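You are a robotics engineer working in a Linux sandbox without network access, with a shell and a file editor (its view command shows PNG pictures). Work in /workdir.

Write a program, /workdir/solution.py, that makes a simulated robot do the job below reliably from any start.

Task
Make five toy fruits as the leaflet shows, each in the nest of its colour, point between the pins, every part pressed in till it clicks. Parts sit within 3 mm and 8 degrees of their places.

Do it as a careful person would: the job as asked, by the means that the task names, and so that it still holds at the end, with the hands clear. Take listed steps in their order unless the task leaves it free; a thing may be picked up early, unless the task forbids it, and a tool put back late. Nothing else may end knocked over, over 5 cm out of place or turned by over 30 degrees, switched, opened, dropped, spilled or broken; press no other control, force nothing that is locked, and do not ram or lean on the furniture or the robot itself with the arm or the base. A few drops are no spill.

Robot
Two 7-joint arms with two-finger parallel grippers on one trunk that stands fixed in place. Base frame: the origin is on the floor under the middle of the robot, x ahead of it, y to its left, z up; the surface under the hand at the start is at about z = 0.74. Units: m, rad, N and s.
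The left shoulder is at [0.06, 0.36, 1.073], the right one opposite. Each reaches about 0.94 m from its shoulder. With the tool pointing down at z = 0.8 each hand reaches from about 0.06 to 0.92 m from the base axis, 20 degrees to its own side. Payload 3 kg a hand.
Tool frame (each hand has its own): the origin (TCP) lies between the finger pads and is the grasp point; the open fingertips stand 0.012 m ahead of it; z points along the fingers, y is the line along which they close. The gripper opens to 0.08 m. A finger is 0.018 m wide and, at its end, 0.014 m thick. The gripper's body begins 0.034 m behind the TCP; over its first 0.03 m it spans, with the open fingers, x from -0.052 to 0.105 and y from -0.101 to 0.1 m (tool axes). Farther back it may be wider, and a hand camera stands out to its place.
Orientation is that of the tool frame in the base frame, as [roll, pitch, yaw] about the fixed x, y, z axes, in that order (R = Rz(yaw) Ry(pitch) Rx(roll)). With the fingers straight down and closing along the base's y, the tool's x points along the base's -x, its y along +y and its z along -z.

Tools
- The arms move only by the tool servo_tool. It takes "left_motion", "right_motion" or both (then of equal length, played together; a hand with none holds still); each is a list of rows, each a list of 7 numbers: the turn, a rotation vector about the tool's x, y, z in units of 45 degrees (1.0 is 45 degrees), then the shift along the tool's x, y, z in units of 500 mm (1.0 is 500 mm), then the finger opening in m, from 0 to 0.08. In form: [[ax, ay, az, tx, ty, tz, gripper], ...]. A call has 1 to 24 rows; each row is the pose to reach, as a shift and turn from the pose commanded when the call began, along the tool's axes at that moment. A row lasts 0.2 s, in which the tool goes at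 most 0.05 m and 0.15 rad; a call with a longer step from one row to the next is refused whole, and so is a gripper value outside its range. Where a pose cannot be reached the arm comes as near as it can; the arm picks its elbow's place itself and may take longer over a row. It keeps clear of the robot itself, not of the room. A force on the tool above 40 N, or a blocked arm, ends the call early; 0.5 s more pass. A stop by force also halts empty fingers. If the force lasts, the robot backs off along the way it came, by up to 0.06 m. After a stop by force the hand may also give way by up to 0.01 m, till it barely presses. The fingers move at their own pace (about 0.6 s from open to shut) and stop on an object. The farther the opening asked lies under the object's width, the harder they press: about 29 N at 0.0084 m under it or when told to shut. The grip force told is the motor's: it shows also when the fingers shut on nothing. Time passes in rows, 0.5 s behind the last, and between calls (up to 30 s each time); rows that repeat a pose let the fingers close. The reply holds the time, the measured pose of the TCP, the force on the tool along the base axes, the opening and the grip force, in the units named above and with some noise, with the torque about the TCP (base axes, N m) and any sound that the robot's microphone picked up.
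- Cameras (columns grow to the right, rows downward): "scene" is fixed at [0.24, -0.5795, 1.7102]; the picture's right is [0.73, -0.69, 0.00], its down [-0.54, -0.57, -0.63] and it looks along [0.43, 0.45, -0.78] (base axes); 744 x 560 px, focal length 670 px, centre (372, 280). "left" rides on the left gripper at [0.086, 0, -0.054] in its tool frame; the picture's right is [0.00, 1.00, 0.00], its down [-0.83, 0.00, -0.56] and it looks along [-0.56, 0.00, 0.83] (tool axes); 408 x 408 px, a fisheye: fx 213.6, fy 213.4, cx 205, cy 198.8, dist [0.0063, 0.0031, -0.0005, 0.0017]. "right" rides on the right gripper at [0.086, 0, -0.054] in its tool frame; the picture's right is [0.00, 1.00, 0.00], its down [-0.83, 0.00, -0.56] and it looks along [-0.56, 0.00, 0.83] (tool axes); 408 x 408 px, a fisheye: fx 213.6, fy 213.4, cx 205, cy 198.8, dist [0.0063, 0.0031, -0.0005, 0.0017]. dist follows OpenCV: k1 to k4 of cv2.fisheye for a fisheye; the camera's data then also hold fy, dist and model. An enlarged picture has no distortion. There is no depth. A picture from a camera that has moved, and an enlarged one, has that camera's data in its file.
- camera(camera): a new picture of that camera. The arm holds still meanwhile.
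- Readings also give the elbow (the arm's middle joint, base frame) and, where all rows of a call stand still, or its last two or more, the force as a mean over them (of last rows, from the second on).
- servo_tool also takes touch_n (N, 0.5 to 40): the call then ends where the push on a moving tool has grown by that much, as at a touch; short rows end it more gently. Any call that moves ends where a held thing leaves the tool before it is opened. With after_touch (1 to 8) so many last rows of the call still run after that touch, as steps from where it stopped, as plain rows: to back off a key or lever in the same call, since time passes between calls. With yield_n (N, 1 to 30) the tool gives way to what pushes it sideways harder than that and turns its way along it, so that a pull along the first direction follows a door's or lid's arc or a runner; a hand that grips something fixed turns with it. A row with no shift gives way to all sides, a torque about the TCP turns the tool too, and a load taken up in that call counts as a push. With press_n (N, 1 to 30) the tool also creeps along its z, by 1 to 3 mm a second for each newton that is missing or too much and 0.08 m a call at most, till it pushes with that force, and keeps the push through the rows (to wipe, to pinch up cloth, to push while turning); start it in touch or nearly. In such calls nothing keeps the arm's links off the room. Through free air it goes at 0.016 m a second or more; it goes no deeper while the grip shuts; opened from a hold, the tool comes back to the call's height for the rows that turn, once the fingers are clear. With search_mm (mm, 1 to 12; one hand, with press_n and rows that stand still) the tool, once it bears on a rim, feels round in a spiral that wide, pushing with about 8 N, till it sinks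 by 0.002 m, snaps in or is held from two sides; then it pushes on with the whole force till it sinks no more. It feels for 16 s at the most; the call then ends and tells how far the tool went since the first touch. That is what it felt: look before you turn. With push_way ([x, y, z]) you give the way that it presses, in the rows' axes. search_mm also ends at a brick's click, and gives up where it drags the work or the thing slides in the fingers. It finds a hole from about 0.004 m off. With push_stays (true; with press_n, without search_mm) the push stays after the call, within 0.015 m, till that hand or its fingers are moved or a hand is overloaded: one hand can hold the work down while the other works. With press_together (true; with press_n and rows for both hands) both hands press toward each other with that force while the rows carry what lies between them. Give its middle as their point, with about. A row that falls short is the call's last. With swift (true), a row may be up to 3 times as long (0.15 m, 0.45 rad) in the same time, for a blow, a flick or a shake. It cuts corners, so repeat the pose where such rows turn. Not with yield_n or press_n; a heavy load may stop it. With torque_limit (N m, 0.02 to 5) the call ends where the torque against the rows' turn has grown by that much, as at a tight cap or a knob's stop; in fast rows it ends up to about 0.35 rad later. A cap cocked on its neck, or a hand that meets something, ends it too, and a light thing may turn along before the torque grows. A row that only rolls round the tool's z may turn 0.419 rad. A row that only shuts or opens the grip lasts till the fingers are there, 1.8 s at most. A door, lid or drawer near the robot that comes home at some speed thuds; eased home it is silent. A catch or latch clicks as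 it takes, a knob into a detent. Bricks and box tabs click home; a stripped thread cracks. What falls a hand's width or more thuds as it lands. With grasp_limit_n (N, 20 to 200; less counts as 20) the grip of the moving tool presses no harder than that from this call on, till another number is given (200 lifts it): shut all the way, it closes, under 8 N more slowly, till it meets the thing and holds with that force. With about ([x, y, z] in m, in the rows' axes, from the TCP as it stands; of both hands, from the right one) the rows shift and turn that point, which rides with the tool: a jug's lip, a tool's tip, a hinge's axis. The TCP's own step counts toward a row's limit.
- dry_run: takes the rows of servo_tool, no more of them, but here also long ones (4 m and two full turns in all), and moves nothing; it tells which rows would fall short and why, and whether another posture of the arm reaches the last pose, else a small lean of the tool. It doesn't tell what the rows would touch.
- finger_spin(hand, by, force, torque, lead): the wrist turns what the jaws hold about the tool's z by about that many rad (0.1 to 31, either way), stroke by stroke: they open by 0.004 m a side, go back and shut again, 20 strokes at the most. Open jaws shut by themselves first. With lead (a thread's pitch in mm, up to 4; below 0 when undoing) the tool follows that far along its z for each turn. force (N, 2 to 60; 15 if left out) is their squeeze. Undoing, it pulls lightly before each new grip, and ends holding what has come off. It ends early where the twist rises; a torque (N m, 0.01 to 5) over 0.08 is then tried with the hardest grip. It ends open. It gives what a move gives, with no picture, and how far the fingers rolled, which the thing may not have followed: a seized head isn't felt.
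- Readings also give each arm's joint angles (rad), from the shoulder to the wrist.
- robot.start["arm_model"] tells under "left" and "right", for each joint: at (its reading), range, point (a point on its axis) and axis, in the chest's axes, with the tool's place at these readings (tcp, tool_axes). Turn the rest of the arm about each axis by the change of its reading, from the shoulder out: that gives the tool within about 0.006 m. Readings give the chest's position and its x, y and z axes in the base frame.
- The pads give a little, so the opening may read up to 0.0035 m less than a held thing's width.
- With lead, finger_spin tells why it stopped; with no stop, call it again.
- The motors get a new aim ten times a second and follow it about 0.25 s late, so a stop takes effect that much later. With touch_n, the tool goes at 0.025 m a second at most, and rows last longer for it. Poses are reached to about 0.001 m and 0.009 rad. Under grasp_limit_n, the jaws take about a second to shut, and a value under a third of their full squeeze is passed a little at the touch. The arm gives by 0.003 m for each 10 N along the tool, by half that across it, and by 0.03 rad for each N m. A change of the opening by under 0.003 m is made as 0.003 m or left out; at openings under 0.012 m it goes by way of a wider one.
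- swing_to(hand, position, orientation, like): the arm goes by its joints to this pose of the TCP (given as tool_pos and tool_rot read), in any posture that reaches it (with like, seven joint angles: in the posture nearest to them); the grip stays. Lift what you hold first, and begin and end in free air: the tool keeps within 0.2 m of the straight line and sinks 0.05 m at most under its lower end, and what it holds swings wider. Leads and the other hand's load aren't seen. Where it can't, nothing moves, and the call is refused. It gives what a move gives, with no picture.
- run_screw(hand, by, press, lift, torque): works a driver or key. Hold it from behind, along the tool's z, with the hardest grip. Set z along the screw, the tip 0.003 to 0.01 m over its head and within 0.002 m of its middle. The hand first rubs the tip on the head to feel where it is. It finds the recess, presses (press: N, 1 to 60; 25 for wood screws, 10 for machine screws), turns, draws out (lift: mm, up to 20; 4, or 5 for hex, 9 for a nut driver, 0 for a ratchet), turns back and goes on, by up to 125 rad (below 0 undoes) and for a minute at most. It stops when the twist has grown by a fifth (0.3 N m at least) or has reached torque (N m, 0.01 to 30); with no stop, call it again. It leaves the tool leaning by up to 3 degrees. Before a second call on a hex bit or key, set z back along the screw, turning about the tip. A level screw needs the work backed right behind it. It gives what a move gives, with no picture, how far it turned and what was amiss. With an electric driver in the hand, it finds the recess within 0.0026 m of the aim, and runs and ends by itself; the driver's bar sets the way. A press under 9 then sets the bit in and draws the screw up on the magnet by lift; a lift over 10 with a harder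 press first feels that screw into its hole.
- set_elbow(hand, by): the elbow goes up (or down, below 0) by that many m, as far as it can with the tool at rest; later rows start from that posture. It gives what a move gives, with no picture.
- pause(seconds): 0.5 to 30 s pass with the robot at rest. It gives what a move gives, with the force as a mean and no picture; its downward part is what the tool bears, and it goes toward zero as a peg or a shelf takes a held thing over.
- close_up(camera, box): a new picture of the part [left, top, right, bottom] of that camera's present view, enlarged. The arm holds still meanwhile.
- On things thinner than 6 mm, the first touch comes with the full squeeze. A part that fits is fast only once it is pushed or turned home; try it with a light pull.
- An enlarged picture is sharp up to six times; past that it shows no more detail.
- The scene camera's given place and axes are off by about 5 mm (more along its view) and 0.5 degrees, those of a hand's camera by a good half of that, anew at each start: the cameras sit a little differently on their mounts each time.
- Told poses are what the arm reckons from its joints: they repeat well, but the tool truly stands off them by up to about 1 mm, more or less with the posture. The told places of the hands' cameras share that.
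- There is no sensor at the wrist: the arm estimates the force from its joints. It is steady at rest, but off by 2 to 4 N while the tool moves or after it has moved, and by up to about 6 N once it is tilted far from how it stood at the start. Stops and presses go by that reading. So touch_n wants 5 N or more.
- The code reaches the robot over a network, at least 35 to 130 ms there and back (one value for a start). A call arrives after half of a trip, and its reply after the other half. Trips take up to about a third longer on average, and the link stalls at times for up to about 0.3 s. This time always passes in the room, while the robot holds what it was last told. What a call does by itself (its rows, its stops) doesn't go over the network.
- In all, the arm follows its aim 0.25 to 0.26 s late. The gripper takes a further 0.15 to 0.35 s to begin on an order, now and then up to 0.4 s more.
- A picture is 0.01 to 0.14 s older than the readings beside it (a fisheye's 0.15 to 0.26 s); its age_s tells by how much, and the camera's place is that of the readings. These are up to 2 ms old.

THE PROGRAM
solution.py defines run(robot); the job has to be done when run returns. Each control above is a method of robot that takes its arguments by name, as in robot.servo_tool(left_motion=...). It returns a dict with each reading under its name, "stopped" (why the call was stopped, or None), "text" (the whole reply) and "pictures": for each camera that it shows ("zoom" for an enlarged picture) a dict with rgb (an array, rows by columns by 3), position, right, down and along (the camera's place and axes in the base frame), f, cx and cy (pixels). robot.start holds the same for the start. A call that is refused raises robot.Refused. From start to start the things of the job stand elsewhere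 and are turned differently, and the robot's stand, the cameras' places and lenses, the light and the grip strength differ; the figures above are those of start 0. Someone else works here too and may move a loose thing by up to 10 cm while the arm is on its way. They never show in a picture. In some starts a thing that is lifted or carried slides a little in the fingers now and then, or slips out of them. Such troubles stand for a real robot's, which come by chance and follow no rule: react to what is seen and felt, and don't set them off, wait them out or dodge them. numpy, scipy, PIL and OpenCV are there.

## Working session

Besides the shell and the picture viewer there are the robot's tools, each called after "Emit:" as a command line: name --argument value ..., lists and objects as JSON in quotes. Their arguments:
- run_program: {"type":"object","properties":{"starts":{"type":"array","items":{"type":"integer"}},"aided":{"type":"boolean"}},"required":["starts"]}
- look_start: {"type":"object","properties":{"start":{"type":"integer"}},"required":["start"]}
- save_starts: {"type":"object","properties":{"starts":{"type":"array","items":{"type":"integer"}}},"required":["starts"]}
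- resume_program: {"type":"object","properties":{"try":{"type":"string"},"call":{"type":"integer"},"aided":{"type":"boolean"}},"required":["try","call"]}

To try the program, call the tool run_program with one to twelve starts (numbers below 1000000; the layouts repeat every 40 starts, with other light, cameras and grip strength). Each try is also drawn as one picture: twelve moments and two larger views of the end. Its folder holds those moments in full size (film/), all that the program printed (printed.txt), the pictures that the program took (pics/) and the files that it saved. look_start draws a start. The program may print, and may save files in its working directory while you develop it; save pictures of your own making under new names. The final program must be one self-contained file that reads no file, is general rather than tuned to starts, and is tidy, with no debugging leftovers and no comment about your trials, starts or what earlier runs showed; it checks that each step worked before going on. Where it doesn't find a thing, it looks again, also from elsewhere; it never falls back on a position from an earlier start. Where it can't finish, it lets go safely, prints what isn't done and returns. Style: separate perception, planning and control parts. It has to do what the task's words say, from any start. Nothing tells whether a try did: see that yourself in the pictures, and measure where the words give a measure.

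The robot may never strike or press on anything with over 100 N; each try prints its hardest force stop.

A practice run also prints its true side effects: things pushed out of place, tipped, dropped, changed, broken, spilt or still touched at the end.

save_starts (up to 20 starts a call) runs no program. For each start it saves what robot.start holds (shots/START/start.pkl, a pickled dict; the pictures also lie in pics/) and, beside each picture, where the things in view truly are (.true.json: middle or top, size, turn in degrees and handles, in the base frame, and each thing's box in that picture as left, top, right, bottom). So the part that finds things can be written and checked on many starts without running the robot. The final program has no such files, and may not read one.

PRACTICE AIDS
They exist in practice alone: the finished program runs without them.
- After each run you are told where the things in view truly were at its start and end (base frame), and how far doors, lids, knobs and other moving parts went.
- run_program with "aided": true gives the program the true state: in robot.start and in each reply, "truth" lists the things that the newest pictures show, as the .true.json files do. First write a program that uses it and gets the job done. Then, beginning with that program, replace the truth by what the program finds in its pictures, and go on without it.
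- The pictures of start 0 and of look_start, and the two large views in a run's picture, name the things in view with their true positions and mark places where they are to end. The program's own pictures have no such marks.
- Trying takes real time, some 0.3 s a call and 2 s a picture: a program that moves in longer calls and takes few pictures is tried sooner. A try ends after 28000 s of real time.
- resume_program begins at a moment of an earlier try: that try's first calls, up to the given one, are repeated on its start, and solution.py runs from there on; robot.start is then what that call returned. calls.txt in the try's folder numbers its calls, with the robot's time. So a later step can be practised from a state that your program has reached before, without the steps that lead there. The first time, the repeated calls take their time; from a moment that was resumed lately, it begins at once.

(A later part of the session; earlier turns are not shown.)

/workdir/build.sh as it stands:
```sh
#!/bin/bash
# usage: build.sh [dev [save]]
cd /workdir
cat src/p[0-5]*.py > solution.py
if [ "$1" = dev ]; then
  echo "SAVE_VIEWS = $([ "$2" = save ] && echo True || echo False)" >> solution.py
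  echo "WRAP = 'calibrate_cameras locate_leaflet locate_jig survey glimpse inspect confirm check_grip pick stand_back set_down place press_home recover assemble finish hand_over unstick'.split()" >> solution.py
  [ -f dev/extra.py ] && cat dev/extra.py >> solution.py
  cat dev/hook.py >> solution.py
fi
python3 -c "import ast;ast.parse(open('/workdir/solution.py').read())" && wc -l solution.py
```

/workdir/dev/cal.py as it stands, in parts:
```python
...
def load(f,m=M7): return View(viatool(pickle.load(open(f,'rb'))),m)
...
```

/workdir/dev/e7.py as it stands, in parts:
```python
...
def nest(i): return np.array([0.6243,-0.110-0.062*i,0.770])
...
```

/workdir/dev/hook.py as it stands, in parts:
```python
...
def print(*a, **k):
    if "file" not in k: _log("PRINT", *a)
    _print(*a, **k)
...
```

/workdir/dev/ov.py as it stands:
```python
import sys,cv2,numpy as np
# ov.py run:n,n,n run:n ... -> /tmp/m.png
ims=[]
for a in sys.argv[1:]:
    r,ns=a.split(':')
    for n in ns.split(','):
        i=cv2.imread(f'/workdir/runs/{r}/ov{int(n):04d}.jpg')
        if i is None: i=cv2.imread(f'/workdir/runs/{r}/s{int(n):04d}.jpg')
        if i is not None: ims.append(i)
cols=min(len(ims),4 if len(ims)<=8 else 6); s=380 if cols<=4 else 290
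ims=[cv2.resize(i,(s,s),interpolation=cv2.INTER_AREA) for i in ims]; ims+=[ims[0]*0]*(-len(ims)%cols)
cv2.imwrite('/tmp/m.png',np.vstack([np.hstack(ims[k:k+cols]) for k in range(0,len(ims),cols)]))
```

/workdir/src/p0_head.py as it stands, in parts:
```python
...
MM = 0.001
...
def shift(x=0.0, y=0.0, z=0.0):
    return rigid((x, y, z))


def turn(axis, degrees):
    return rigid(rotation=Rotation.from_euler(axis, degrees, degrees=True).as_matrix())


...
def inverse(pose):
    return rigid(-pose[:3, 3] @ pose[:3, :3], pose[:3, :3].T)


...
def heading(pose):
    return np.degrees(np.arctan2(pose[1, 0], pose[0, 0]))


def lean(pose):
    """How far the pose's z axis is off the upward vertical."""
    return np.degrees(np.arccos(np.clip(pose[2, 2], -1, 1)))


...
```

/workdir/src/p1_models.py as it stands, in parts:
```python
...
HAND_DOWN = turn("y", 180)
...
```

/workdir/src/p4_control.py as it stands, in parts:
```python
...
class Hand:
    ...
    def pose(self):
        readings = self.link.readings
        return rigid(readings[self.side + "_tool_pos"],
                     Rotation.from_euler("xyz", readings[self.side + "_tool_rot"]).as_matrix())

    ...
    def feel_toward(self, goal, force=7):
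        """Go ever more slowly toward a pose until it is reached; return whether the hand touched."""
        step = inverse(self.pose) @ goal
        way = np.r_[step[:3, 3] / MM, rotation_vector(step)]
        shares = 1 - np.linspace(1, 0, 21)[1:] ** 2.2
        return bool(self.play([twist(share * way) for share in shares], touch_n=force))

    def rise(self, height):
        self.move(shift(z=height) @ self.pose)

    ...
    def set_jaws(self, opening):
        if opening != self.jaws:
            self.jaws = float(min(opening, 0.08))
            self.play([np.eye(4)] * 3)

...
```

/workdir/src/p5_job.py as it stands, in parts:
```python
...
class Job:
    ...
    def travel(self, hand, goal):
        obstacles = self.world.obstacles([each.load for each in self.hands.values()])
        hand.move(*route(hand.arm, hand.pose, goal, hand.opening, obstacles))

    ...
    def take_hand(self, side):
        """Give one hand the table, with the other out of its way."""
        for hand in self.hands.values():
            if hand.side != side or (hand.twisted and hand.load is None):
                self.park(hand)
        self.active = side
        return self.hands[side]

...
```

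```bash
cd /workdir && grep -v q0.00 runs/041_start12/log.txt | awk '/\[ 35[0-9] /||/\[ 3[6-9][0-9] /' | cut -c1-210 | head -70; python3 dev/ov.py 041_start12:353,355,356,366,367; python3 - <<'E'
import json,glob
for f in sorted(glob.glob('/workdir/shots/*/pics/*scene*.true.json')+glob.glob('/workdir/shots/*/*scene*.true.json'))[:3]:
    d=json.load(open(f)); d=d['things'] if isinstance(d,dict) else d
    for t in d:
        if not any(k in t['name'] for k in ('shell','leaf sprig')): print(f[-40:],{k:v for k,v in t.items() if k!='box'})
E
```

```text
[ 351  505.9]   find3 sprig leaf q0.81 (765.5,-45.3,742.7) h-53.7 l6.2 ERR [0.1 0.2 0.6] yaw 0.3 [dark leaf sprig] 2.5s
[ 351  505.9] PLAN sprig at (765.5,-45.3,742.7) h-53.7 l6.2: right ROOT_HOLD az0 p-10 F -> seat cost 37 0.1s
[ 353  516.7] pick right sprig right
[ 356  527.2] confirm right sprig
[ 356  527.2]   joints right [0.414, 1.059, 0.119, 1.143, -0.469, 0.949, -1.459]
[ 357  527.2]   find1 sprig leaf q0.88 (765.3,-45.6,743.3) h-54.1 l5.9 ERR [-0.1 -0.1  1.2] yaw -0.1 [dark leaf sprig] 0.1s
[ 360  532.0]    call servo_tool {'touch_n': 7} STOPPED stopped in row 6 (right hand): the force on the tool changed by as much as was asked; the commanded pose now lies on the row's line, as far along as the t
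[ 360  532.0] PRINT purple fruit: the fingers met something beside the sprig
[ 360  532.0] recover
[ 361  534.0]    call pause {'seconds': 1.5}  [] [0.7, 0.4, 3.4] [0.7619, -0.04, 0.7691] 0.0419
[ 362  535.4] PLAN sprig at (765.3,-45.6,743.3) h-54.1 l5.9: right ROOT_HOLD az0 p0  -> seat cost 69 0.1s
[ 362  535.4] pick right sprig right
[ 366  547.2] confirm right sprig
[ 366  547.2]   joints right [0.609, 1.072, -0.255, 1.127, 0.15, 0.941, 1.337]
[ 367  547.2]   find1 sprig leaf q0.97 (765.2,-45.2,743.0) h-53.5 l6.1 ERR [-0.1  0.3  0.9] yaw 0.5 [dark leaf sprig] 0.1s
[ 370  552.2]    call servo_tool {'touch_n': 7} STOPPED stopped in row 8 (right hand): the force on the tool changed by as much as was asked; the commanded pose now lies on the row's line, as far along as the t
[ 370  552.2] PRINT purple fruit: the fingers met something beside the sprig
[ 370  552.2] recover
[ 371  554.2]    call pause {'seconds': 1.5}  [] [1.4, 0.9, 1.1] [0.7642, -0.0435, 0.7682] 0.0419
[ 372  555.6] PLAN sprig at (765.2,-45.2,743.0) h-53.5 l6.1: right ROOT_HOLD az0 p0 F -> seat cost 106 0.1s
[ 372  555.6] pick right sprig right
[ 376  567.2] confirm right sprig
[ 376  567.2]   joints right [0.283, 1.068, 0.257, 1.131, -0.403, 0.958, -1.562]
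[ 377  567.2]   find1 sprig leaf q0.88 (765.8,-45.9,743.0) h-54.1 l5.8 ERR [ 0.4 -0.4  0.9] yaw -0.1 [dark leaf sprig] 0.1s
[ 382  574.5]    call servo_tool {'touch_n': 7} STOPPED stopped in row 7 (right hand): the force on the tool changed by as much as was asked; the commanded pose now lies on the row's line, as far along as the t
[ 382  574.5] PRINT purple fruit: the fingers met something beside the sprig
[ 382  574.5] recover
[ 383  576.6]    call pause {'seconds': 1.5}  [] [2.2, 1.6, 1.4] [0.7647, -0.045, 0.7686] 0.0419
[ 384  578.0] PLAN sprig at (765.8,-45.9,743.0) h-54.1 l5.8: right ROOT_HOLD az0 p-10 F -> seat cost 134 0.1s
[ 384  578.0] pick right sprig right
[ 386  580.8] confirm right sprig
[ 386  580.8]   joints right [0.387, 1.052, 0.157, 1.154, -0.511, 0.953, -1.426]
[ 387  580.8]   find1 sprig leaf q0.91 (765.4,-45.7,743.3) h-54.1 l5.8 ERR [ 0.  -0.3  1.2] yaw -0.1 [dark leaf sprig] 0.1s
[ 390  585.6]    call servo_tool {'touch_n': 7} STOPPED stopped in row 7 (right hand): the force on the tool changed by as much as was asked; the commanded pose now lies on the row's line, as far along as the t
[ 390  585.6] PRINT purple fruit: the fingers met something beside the sprig
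[ 390  585.6] recover
[ 391  587.7]    call pause {'seconds': 1.5}  [] [2.2, 0.2, 2.7] [0.7624, -0.0405, 0.7687] 0.0419
[ 392  589.1] PLAN sprig at (765.4,-45.7,743.3) h-54.1 l5.8: right ROOT_HOLD az0 p0  -> seat cost 169 0.1s
[ 392  589.1] pick right sprig right
[ 396  601.0] confirm right sprig
[ 396  601.0]   joints right [0.581, 1.072, -0.216, 1.117, 0.117, 0.948, 1.353]
[ 397  601.0]   find1 sprig leaf q0.96 (765.0,-45.2,742.4) h-53.9 l5.6 ERR [-0.3  0.3  0.4] yaw 0.1 [dark leaf sprig] 0.1s
workdir/shots/0/pics/000_scene.true.json {'name': 'small steel tray', 'centre': [0.676, 0.125, 0.747], 'size': [0.21, 0.15, 0.014], 'yaw': 15.0, 'tilt': 0, 'foot_top_z': [0.74, 0.754]}
workdir/shots/1/pics/000_scene.true.json {'name': 'sprig rest', 'centre': [0.776, -0.173, 0.748], 'size': [0.3, 0.044, 0.016], 'yaw': -84.0, 'tilt': 0, 'foot_top_z': [0.74, 0.756]}
orkdir/shots/10/pics/000_scene.true.json {'name': 'peg board', 'centre': [0.632, -0.398, 0.756], 'size': [0.13, 0.2, 0.032], 'yaw': -101.0, 'tilt': 0, 'foot_top_z': [0.74, 0.772]}[ WARN:0@0.007] global loadsave.cpp:275 findDecoder imread_('/workdir/runs/041_start12/ov0353.jpg'): can't open/read file: check file path/integrity
[ WARN:0@0.007] global loadsave.cpp:275 findDecoder imread_('/workdir/runs/041_start12/s0353.jpg'): can't open/read file: check file path/integrity
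[ WARN:0@0.007] global loadsave.cpp:275 findDecoder imread_('/workdir/runs/041_start12/ov0355.jpg'): can't open/read file: check file path/integrity
[ WARN:0@0.007] global loadsave.cpp:275 findDecoder imread_('/workdir/runs/041_start12/s0355.jpg'): can't open/read file: check file path/integrity
[ WARN:0@0.007] global loadsave.cpp:275 findDecoder imread_('/workdir/runs/041_start12/ov0356.jpg'): can't open/read file: check file path/integrity
[ WARN:0@0.007] global loadsave.cpp:275 findDecoder imread_('/workdir/runs/041_start12/s0356.jpg'): can't open/read file: check file path/integrity
[ WARN:0@0.007] global loadsave.cpp:275 findDecoder imread_('/workdir/runs/041_start12/ov0366.jpg'): can't open/read file: check file path/integrity
[ WARN:0@0.007] global loadsave.cpp:275 findDecoder imread_('/workdir/runs/041_start12/s0366.jpg'): can't open/read file: check file path/integrity
```

View /tmp/m.png

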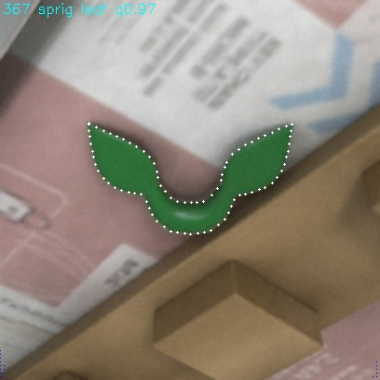

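```bash
cd /workdir && grep -v q0.00 runs/041_start10/log.txt | awk '/PLAN red back/{p=1} p' | cut -c1-200 | head -64; python3 - <<'E'
import json,glob,cv2,numpy as np
for s in range(0,20):
    T={}
    for f in glob.glob(f'/workdir/shots/{s}/pics/*.true.json'):
        d=json.load(open(f)); d=d['things'] if isinstance(d,dict) else d
        for t in d: T[(t['name'],tuple(t['centre']))]=t
    T=list(T.values())
    for hn,k in (('tray','back'),('peg board','face'),('sprig rest','leaf sprig')):
        h=[t for t in T if hn in t['name']]; P=np.array([t['centre'][:2] for t in T if k in t['name']])
        if h and len(P)==5:
            h=h[0]; a=np.radians(h['yaw']); R=np.array([[np.cos(a),np.sin(a)],[-np.sin(a),np.cos(a)]])
            r=cv2.minAreaRect((P*1000).astype(np.float32))
            if s<8: print(s,hn,h['size'],np.round((P-h['centre'][:2])@R.T*1000).astype(int).tolist(),'rect',np.round(np.array(r[0])-1000*np.array(h['centre'][:2])),np.round(r[1]),round((r[2]-h['yaw']+45)%90-45))
E
```

```text
[ 207  317.5] PLAN red back shell at (718.8,208.5,758.8) h38.4 l1.4: left DEEP_HOLD az0 p-10  -> seat cost 13 0.4s
[ 207  317.5] pick left red back shell left
[ 209  322.8] confirm left red back shell
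[ 209  322.8]   joints left [0.703, 0.747, -0.473, 1.82, 0.347, 0.545, 0.737]
[ 210  322.8]   find1 back red q0.94 (718.4,209.4,759.6) h39.4 l0.8 ERR [0.2 1.6 7.6] yaw 0.4 [red back shell] 0.2s
[ 210  322.8] confirm left green back shell
[ 210  322.8]   joints left [0.703, 0.747, -0.473, 1.82, 0.347, 0.545, 0.737]
[ 211  322.8]   find1 back green q0.76 (780.4,207.4,759.6) h-94.5 l2.7 ERR [0.2 0.8 7.8] yaw -3.5 [green back shell] 0.4s
[ 216  333.5]    call servo_tool {'touch_n': 7}  [] [-0.7, -1.6, -1.2] [0.7178, 0.2086, 0.7653] 0.0437
[ 218  337.0] PRINT red fruit: the fingers missed the red back shell
[ 218  337.0] recover
[ 219  339.1]    call pause {'seconds': 1.5}  [] [0.2, -1.1, 0.5] [0.4199, -0.4502, 1.0] 0.0396
[ 220  340.5] PLAN red back shell at (718.4,209.4,759.6) h39.4 l0.8: left DEEP_HOLD az-22 p-5  -> seat cost 14 0.4s
[ 220  340.5] pick left red back shell left
[ 222  345.0] confirm left red back shell
[ 222  345.0]   joints left [0.564, 0.717, -0.346, 1.792, 0.297, 0.595, 0.37]
[ 223  345.0]   find1 back red q0.94 (729.7,237.3,759.7) h39.1 l0.4 ERR [-0.5  1.6  7.7] yaw 0.1 [red back shell] 0.2s
[ 223  345.0] PLAN red back shell at (729.7,237.3,759.7) h39.1 l0.4: left DEEP_HOLD az-22 p-5  -> seat cost 14 0.3s
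[ 223  345.0] pick left red back shell left
[ 224  347.4] confirm left red back shell
[ 224  347.4]   joints left [0.506, 0.731, -0.339, 1.758, 0.297, 0.621, 0.316]
[ 225  347.4]   find1 back red q0.99 (729.7,237.4,759.8) h39.0 l0.6 ERR [-0.6  1.6  7.8] yaw 0.0 [red back shell] 0.2s
[ 225  347.4] confirm left green back shell
[ 225  347.4]   joints left [0.506, 0.731, -0.339, 1.758, 0.297, 0.621, 0.316]
[ 226  347.4]   find1 back green q0.88 (780.9,207.2,759.1) h-89.7 l1.6 ERR [0.9 0.6 7.1] yaw 1.3 [green back shell] 0.2s
[ 231  358.2]    call servo_tool {'touch_n': 7}  [] [-0.6, -0.8, -1.2] [0.7293, 0.2371, 0.7662] 0.0429
[ 233  361.3]   grip d[0.2 0.1 6.5] r[ -33.6 -171.7    1.3] 0.0318
[ 233  361.3] place left red
[ 235  365.0]   jig q1.00 (680.0,-83.0,751.7) h0.1 l0.0
[ 235  365.0] check_grip left
[ 236  365.0]   find1 back red q0.69 (673.7,-80.2,814.7) h0.3 l0.1 ERR [-2.7  1.8  9.7] yaw 0.3 [red back shell] 0.1s
[ 236  365.0]   find1 back red q0.94 (676.1,-81.2,812.4) h0.5 l4.4 ERR [-0.3  0.9  7.7] yaw 0.5 [red back shell] 0.1s
[ 236  365.0]   slide d[ 0.  -0.1  0.1] r[-0.7 -4.4  0.2] 0.0318
[ 241  373.3]    call servo_tool {'press_n': 14}  ['heard: snap'] [-8.0, 2.9, 14.6] [0.7253, -0.0832, 0.7764] 0.0318
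[ 242  375.6] stand_back left red back shell 
[ 244  378.2] assemble back purple
[ 244  378.2] PLAN purple back shell at (842.0,205.0,759.4) h129.7 l0.6: left DEEP_HOLD az0 p10 F -> table cost 52 0.2s
[ 244  378.2] pick left purple back shell left
[ 246  383.7] confirm left purple back shell
[ 246  383.7]   joints left [0.175, 1.028, -0.003, 1.162, 0.148, 0.82, -0.792]
[ 247  383.7]   find1 back purple q0.87 (842.2,204.7,759.5) h129.0 l0.2 ERR [-0.1  0.5  7.5] yaw 0.0 [purple back shell] 0.2s
[ 247  383.7] confirm left green back shell
[ 247  383.7]   joints left [0.175, 1.028, -0.003, 1.162, 0.148, 0.82, -0.792]
[ 248  383.7]   find1 back green q0.97 (780.3,207.0,759.9) h-90.7 l0.2 ERR [-0.7  0.4  7.9] yaw 0.3 [green back shell] 0.2s
[ 253  394.4]    call servo_tool {'touch_n': 7}  [] [-1.8, -0.6, -0.5] [0.8411, 0.2062, 0.7662] 0.0429
[ 255  397.5]   grip d[-0.7 -0.1  7. ] r[179.3  -0.3 -15.4] 0.0329
[ 255  397.5] set_down left 
[ 258  409.3]    call servo_tool {'touch_n': 6}  [] [-1.6, 1.3, 3.4] [0.5823, -0.0334, 0.7622] 0.0329
[ 259  411.2] stand_back left purple back shell 
[ 261  414.3] confirm left purple back shell
[ 261  414.3]   joints left [0.257, 0.808, 0.428, 1.62, -0.267, 0.93, -2.386]
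[ 262  414.3]   find1 back purple q0.80 (580.7,-33.4,755.8) h-0.4 l0.2 ERR [0.3 0.6 7.8] yaw -0.4 [purple back shell] 0.4s
[ 262  414.3] PLAN purple back shell at (580.7,-33.4,755.8) h-0.4 l0.2: right DEEP_HOLD az0 p0  -> seat cost 4 0.6s
[ 265  425.2] pick right purple back shell right
[ 268  432.1] confirm right purple back shell
[ 268  432.1]   joints right [0.382, 0.588, 0.178, 1.963, -0.155, 0.602, 0.667]
[ 269  432.1]   find1 back purple q0.88 (582.1,-33.5,754.8) h-0.3 l0.3 ERR [1.7 0.5 6.8] yaw -0.3 [purple back shell] 0.2s
[ 274  442.4]    call servo_tool {'touch_n': 7}  [] [-1.1, 1.0, 3.0] [0.5819, -0.0332, 0.761] 0.0425
[ 276  445.5]   grip d[-0.2 -0.3  6.2] r[  -0.1 -179.9    0.1] 0.0329
[ 276  445.5] place right purple
[ 278  448.1]   jig q1.00 (680.1,-83.7,751.4) h-0.2 l0.0
[ 278  448.1] check_grip right
[ 279  448.1]   find1 back purple q0.98 (678.8,-144.9,813.7) h-0.3 l0.2 ERR [0.4 0.1 6.7] yaw -0.3 [purple back shell] 0.1s
[ 279  448.1]   find1 back purple q0.95 (679.4,-144.9,813.0) h-0.4 l1.1 ERR [1. 0. 6.] yaw -0.4 [purple back shell] 0.1s
0 tray [0.21, 0.15, 0.014] [[-55, 33], [65, -33], [-52, -27], [53, 31], [3, -3]] rect [4. 2.] [121.  64.] -1
1 sprig rest [0.3, 0.044, 0.016] [[-124, 0], [-62, 0], [0, 0], [63, -1], [124, -1]] rect [-0.  0.] [  1. 247.] 0
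2 sprig rest [0.3, 0.044, 0.016] [[-124, 0], [-63, 0], [0, 0], [62, 0], [123, 0]] rect [0. 0.] [  0. 246.] 0
3 sprig rest [0.3, 0.044, 0.016] [[-124, 1], [-63, 1], [0, 0], [63, 0], [123, -1]] rect [0. 0.] [247.   1.] 0
4 sprig rest [0.3, 0.044, 0.016] [[-123, -1], [-63, 0], [0, 0], [63, 0], [124, 0]] rect [-0. -1.] [247.   1.] 0
5 tray [0.21, 0.15, 0.014] [[-55, 32], [65, -33], [-50, -27], [52, 31], [4, -3]] rect [4. 2.] [121.  64.] -1
6 sprig rest [0.3, 0.044, 0.016] [[-123, -1], [-63, -1], [1, 0], [63, 0], [124, 0]] rect [-0. -0.] [  1. 247.] 0
7 sprig rest [0.3, 0.044, 0.016] [[-123, 1], [-63, 0], [1, 0], [64, 0], [124, -1]] rect [ 0. -0.] [247.   0.] 0
```

```bash
cd /workdir && cat > dev/extra.py <<'E'

# ---- experiment: deliberate yaw offsets on the first placing ----
OFFS = {'back': [0, 0, 7, 10, 13], 'sprig': [8, 12, 0, 0, 0], 'face': [8, 12, -6, 0, 0]}
_done = set()
_ms = Job.measure_seat
def _ms2(self, hand, kind, nest, tool):
    s = _ms(self, hand, kind, nest, tool); i = self.world.nests.index(nest)
    if (kind, i) in _done: return s
    _done.add((kind, i)); print('OFFSET', kind, nest.colour, OFFS[kind][i])
    return s @ turn('z', OFFS[kind][i])
Job.measure_seat = _ms2
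def lies_in_place(part, seat):
    off = inverse(seat) @ part.pose
    x, y, z = off[:3, 3] / MM
    return np.hypot(x, y) < 3 and -2.5 < z < 4 and lean(off) < 7 and abs(heading(off)) < 20
_fin = Job.finish
def _fin2(self):
    w = self.world
    for kind in ('sprig', 'face'):
        P = np.array([p[:2, 3] for k, p in w.holders if k == kind]); print(kind, cv2.minAreaRect((P * 1000).astype(np.float32)))
    P = [p for k, p in w.holders if k == 'sprig']; a = (P[1][:3, 3] + P[2][:3, 3]) / 2
    F = np.array([p[:3, 3] for k, p in w.holders if k == 'face'])
    d = np.linalg.norm(F[:, None] - F[None], axis=2); i, j = np.unravel_index(np.where(d < 0.08, d, 0).argmax(), d.shape)
    b = (F[i] + F[j]) / 2
    for name, pt, yaw in (('rest', a, 90), ('board', b, np.degrees(np.arctan2(*(F[i] - F[j])[1::-1]))), ('table', np.array([0.5, -0.1, 0]), 0)):
        yaw = (yaw + 90) % 180 - 90
        tool = shift(pt[0], pt[1], 0.752) @ turn('z', yaw) @ HAND_DOWN
        hand = self.take_hand('right'); hand.set_jaws(0)
        self.travel(hand, shift(z=0.04) @ tool); hand.feel_toward(shift(z=-0.003) @ tool, force=6)
        print('TOUCH', name, hand.pose[2, 3] - 0.012); hand.rise(0.05)
    _fin(self)
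Job.finish = _fin2
E
./build.sh dev
```

```text
1730 solution.py
```

Emit:
run_program --starts '[13,4]' --aided true

```text
start 13: the program ran to its end; ended at 735 s after 491 calls; force stops 0; side effects: none; picture: runs/042_start13/film.png
truly, at the start (base frame, m): orange back shell middle [0.612, 0.117, 0.752], turned -42.0 degrees; dark leaf sprig middle [0.845, -0.081, 0.758], turned -88.0 degrees; orange face shell middle [0.701, -0.487, 0.768], turned -90.0 degrees; yellow back shell middle [0.749, 0.102, 0.752], turned -82.0 degrees; dark leaf sprig middle [0.842, -0.141, 0.758], turned -99.0 degrees; yellow face shell middle [0.77, -0.49, 0.768], turned -35.0 degrees; red back shell middle [0.64, 0.063, 0.752], turned 3.0 degrees; dark leaf sprig middle [0.84, -0.204, 0.758], turned -90.0 degrees; red face shell middle [0.64, -0.505, 0.768], turned -60.0 degrees; purple back shell middle [0.713, 0.157, 0.752], turned 93.0 degrees; dark leaf sprig middle [0.837, -0.267, 0.758], turned -84.0 degrees; purple face shell middle [0.673, -0.564, 0.768], turned -120.0 degrees; green back shell middle [0.68, 0.106, 0.752], turned -127.0 degrees; dark leaf sprig middle [0.835, -0.327, 0.758], turned -95.0 degrees; green face shell middle [0.734, -0.541, 0.768], turned -55.0 degrees; sprig rest middle [0.84, -0.204, 0.748], turned -92.0 degrees
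truly, at the end (base frame, m): orange back shell middle [0.678, -0.06, 0.762], turned -90.0 degrees; dark leaf sprig middle [0.655, -0.061, 0.771], turned -84.0 degrees; orange face shell middle [0.678, -0.059, 0.78], turned -81.0 degrees; yellow back shell middle [0.678, -0.122, 0.762], turned -90.0 degrees; dark leaf sprig middle [0.655, -0.123, 0.771], turned -80.0 degrees; yellow face shell middle [0.678, -0.121, 0.78], turned -78.0 degrees; red back shell middle [0.678, -0.184, 0.762], turned -83.0 degrees; dark leaf sprig middle [0.655, -0.186, 0.771], turned -83.0 degrees; red face shell middle [0.678, -0.184, 0.78], turned -88.0 degrees; purple back shell middle [0.678, -0.245, 0.762], turned -80.0 degrees; dark leaf sprig middle [0.655, -0.249, 0.771], turned -80.0 degrees; purple face shell middle [0.678, -0.245, 0.78], turned -80.0 degrees; green back shell middle [0.678, -0.307, 0.762], turned -77.0 degrees; dark leaf sprig middle [0.655, -0.313, 0.771], turned -77.0 degrees; green face shell middle [0.678, -0.307, 0.78], turned -77.0 degrees; peg board middle [0.707, -0.516, 0.756], turned -70.0 degrees
OFFSET back orange 0
OFFSET sprig orange 8
OFFSET face orange 8
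OFFSET back yellow 0
OFFSET back red 7
OFFSET back purple 10
OFFSET back green 13
OFFSET sprig yellow 12
OFFSET sprig red 0
OFFSET sprig purple 0
OFFSET sprig green 0
OFFSET face yellow 12
OFFSET face red -6
OFFSET face purple 0
OFFSET face green 0
sprig ((841.106201171875, -203.98580932617188), (247.9075164794922, 1.4343719482421875), 87.46855926513672)
face ((708.0919799804688, -518.2869262695312), (129.0997314453125, 67.6135025024414), 16.607206344604492)
TOUCH rest 0.7482
TOUCH board 0.7492
TOUCH table 0.7402
All five fruits are made.
calls 491 time 734.8

start 4: the program ran to its end; ended at 745 s after 474 calls; force stops 0; side effects: none; picture: runs/042_start4/film.png
truly, at the start (base frame, m): orange back shell middle [0.645, 0.177, 0.752], turned -78.0 degrees; dark leaf sprig middle [0.783, -0.041, 0.758], turned -88.0 degrees; orange face shell middle [0.621, -0.379, 0.768], turned -134.0 degrees; yellow back shell middle [0.747, 0.086, 0.752], turned -118.0 degrees; dark leaf sprig middle [0.782, -0.101, 0.758], turned -99.0 degrees; yellow face shell middle [0.668, -0.43, 0.768], turned -79.0 degrees; red back shell middle [0.636, 0.117, 0.752], turned -33.0 degrees; dark leaf sprig middle [0.78, -0.164, 0.758], turned -90.0 degrees; red face shell middle [0.564, -0.35, 0.768], turned -104.0 degrees; purple back shell middle [0.75, 0.151, 0.752], turned 57.0 degrees; dark leaf sprig middle [0.778, -0.227, 0.758], turned -84.0 degrees; purple face shell middle [0.547, -0.416, 0.768], turned -164.0 degrees; green back shell middle [0.694, 0.129, 0.752], turned -163.0 degrees; dark leaf sprig middle [0.776, -0.288, 0.758], turned -95.0 degrees; green face shell middle [0.607, -0.441, 0.768], turned -99.0 degrees; sprig rest middle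 [0.78, -0.164, 0.748], turned -92.0 degrees
truly, at the end (base frame, m): orange back shell middle [0.678, -0.01, 0.762], turned -89.0 degrees; dark leaf sprig middle [0.655, -0.011, 0.771], turned -84.0 degrees; orange face shell middle [0.679, -0.009, 0.78], turned -81.0 degrees; yellow back shell middle [0.678, -0.072, 0.762], turned -90.0 degrees; dark leaf sprig middle [0.655, -0.073, 0.771], turned -81.0 degrees; yellow face shell middle [0.679, -0.071, 0.78], turned -77.0 degrees; red back shell middle [0.678, -0.134, 0.762], turned -83.0 degrees; dark leaf sprig middle [0.655, -0.137, 0.771], turned -83.0 degrees; red face shell middle [0.678, -0.134, 0.78], turned -89.0 degrees; purple back shell middle [0.678, -0.195, 0.762], turned -80.0 degrees; dark leaf sprig middle [0.655, -0.2, 0.771], turned -80.0 degrees; purple face shell middle [0.678, -0.195, 0.78], turned -80.0 degrees; green back shell middle [0.678, -0.257, 0.762], turned -75.0 degrees; dark leaf sprig middle [0.655, -0.263, 0.771], turned -75.0 degrees; green face shell middle [0.678, -0.257, 0.78], turned -76.0 degrees; peg board middle [0.605, -0.404, 0.756], turned -114.0 degrees
OFFSET back orange 0
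OFFSET sprig orange 8
OFFSET face orange 8
OFFSET back yellow 0
OFFSET back red 7
OFFSET back purple 10
OFFSET back green 13
OFFSET sprig yellow 12
OFFSET sprig red 0
OFFSET sprig purple 0
OFFSET sprig green 0
OFFSET face yellow 12
OFFSET face red -6
OFFSET face purple 0
OFFSET face green 0
sprig ((779.9968872070312, -164.24703979492188), (248.12351989746094, 1.1750984191894531), 87.96381378173828)
face ((604.9872436523438, -405.8298645019531), (64.3960189819336, 127.77857971191406), 65.14783477783203)
TOUCH rest 0.7567
TOUCH board 0.7494999999999999
TOUCH table 0.7403
All five fruits are made.
calls 474 time 745.1
```

```bash
cd /workdir && grep -h '  slide' runs/028_*/log.txt runs/029*/log.txt runs/041_*/log.txt runs/042_*/log.txt | python3 -c "
import sys,re,numpy as np
n=0
for l in sys.stdin:
    m=re.findall(r'\[([-0-9. ]+)\]',l); d=np.array(m[1].split(),float); r=np.array(m[2].split(),float); n+=1
    if np.abs(r).max()>0.5 or np.abs(d).max()>1.6: print(d,r)
print(n)"; grep -h -c 'shifted' runs/041_*/log.txt; python3 dev/ov.py 041_start15:503,514,516,526 041_start12:131,119
```

```text
[ 2.3 -0.  -1.2] [-0.  0. -0.]
[-0.3  0.3  1.8] [ 0. -0.  0.]
[ 1.4  0.  -0.1] [0.3 0.2 6.5]
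[-0.9  0.3  0.7] [-0.6 -0.5 -1.6]
[-0.7  0.2  0.7] [-0.1 -0.3 -0.7]
[-0.   0.4  0.8] [-1.1 -0.2 -2. ]
[-1.8  0.4  0. ] [-0.  0. -0.]
[-0.6 -0.3 -0. ] [ 0.7 -0.  -0.7]
[-0.3 -0.1 -1.6] [10.2 -0.2 -4.4]
[-0.5 -0.2 -0.1] [ 0.1 -0.1 -1.2]
[-0.1 -0.   0.4] [ 0.1 -0.2 -1.7]
[ 0.2  0.1 -0.5] [-1.6 -0.7 -0.2]
[-0.2 -0.6 -0.3] [-2.1  2.6 -2. ]
[ 3.6 -0.4 -2.9] [-0.  0.  0.]
[-0.5 -0.1 -0. ] [-0.4  1.1 -0.6]
[ 1.1 -0.3 -1. ] [-0.6  0.5 -0.4]
[-0.   0.4  1.1] [ 2.  -0.2 -1.2]
[1.3 0.1 0. ] [-3.2 -0.5 -4.3]
[ 0.4 -0.2 -0.5] [ 0.1 -5.1 -0. ]
[0.4 0.1 0.1] [-2.2  1.7 -2. ]
[1.2 0.1 0.2] [-0.6 -1.  -1.1]
[ 3.1  0.2 -2.3] [-0.  0. -0.]
[-0.1  0.3  0.5] [-0.4 -0.2 -1.8]
[-0.1  0.2  1.1] [-0.  -0.1 -1.1]
[ 0.4 -0.5 -0.2] [ 1.9 -0.5 -0.3]
[ 0.  -0.1  0.1] [-0.7 -4.4  0.2]
[ 1.  -0.7  0.5] [ 0.4 -1.1  0.1]
[ 3.  -0.9 -2.7] [-0.  0. -0.]
[-0.1 -0.4  0.7] [ 0.   2.1 -4.6]
[-0.   0.3  0.3] [-0.1  0.6 -0.6]
[ 2.5 -0.3 -0.1] [-0.  0. -0.]
[0.2 0.6 0.9] [-0.7  0.2 -1.3]
[ 0.4  0.5 -0.7] [ 0.1 -0.2  1.3]
[ 2.8 -0.9 -1.9] [0. 0. 0.]
[-0.4  0.3 -0.2] [-0.2  0.1 -1.3]
[ 0.8 -0.4 -0.5] [-0.2  0.2  3.1]
[ 0.  -0.  -0.1] [-0.3 -0.2 -1.3]
[-0.1 -0.1 -0.3] [ 0.   0.6 -1.5]
[ 0.6 -0.4  0.9] [-0.2 -1.3  0.3]
[-0.7  0.8  0.4] [-0.9  0.6 -2.3]
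[ 0.4  0.  -0.7] [ 0.6 -0.6 -0.1]
[-1.8  0.6  0.7] [-0.  0. -0.]
[-0.6  0.4  0.5] [-0.4 -0.5 -1.1]
231
0
0
0
0
0
0
```

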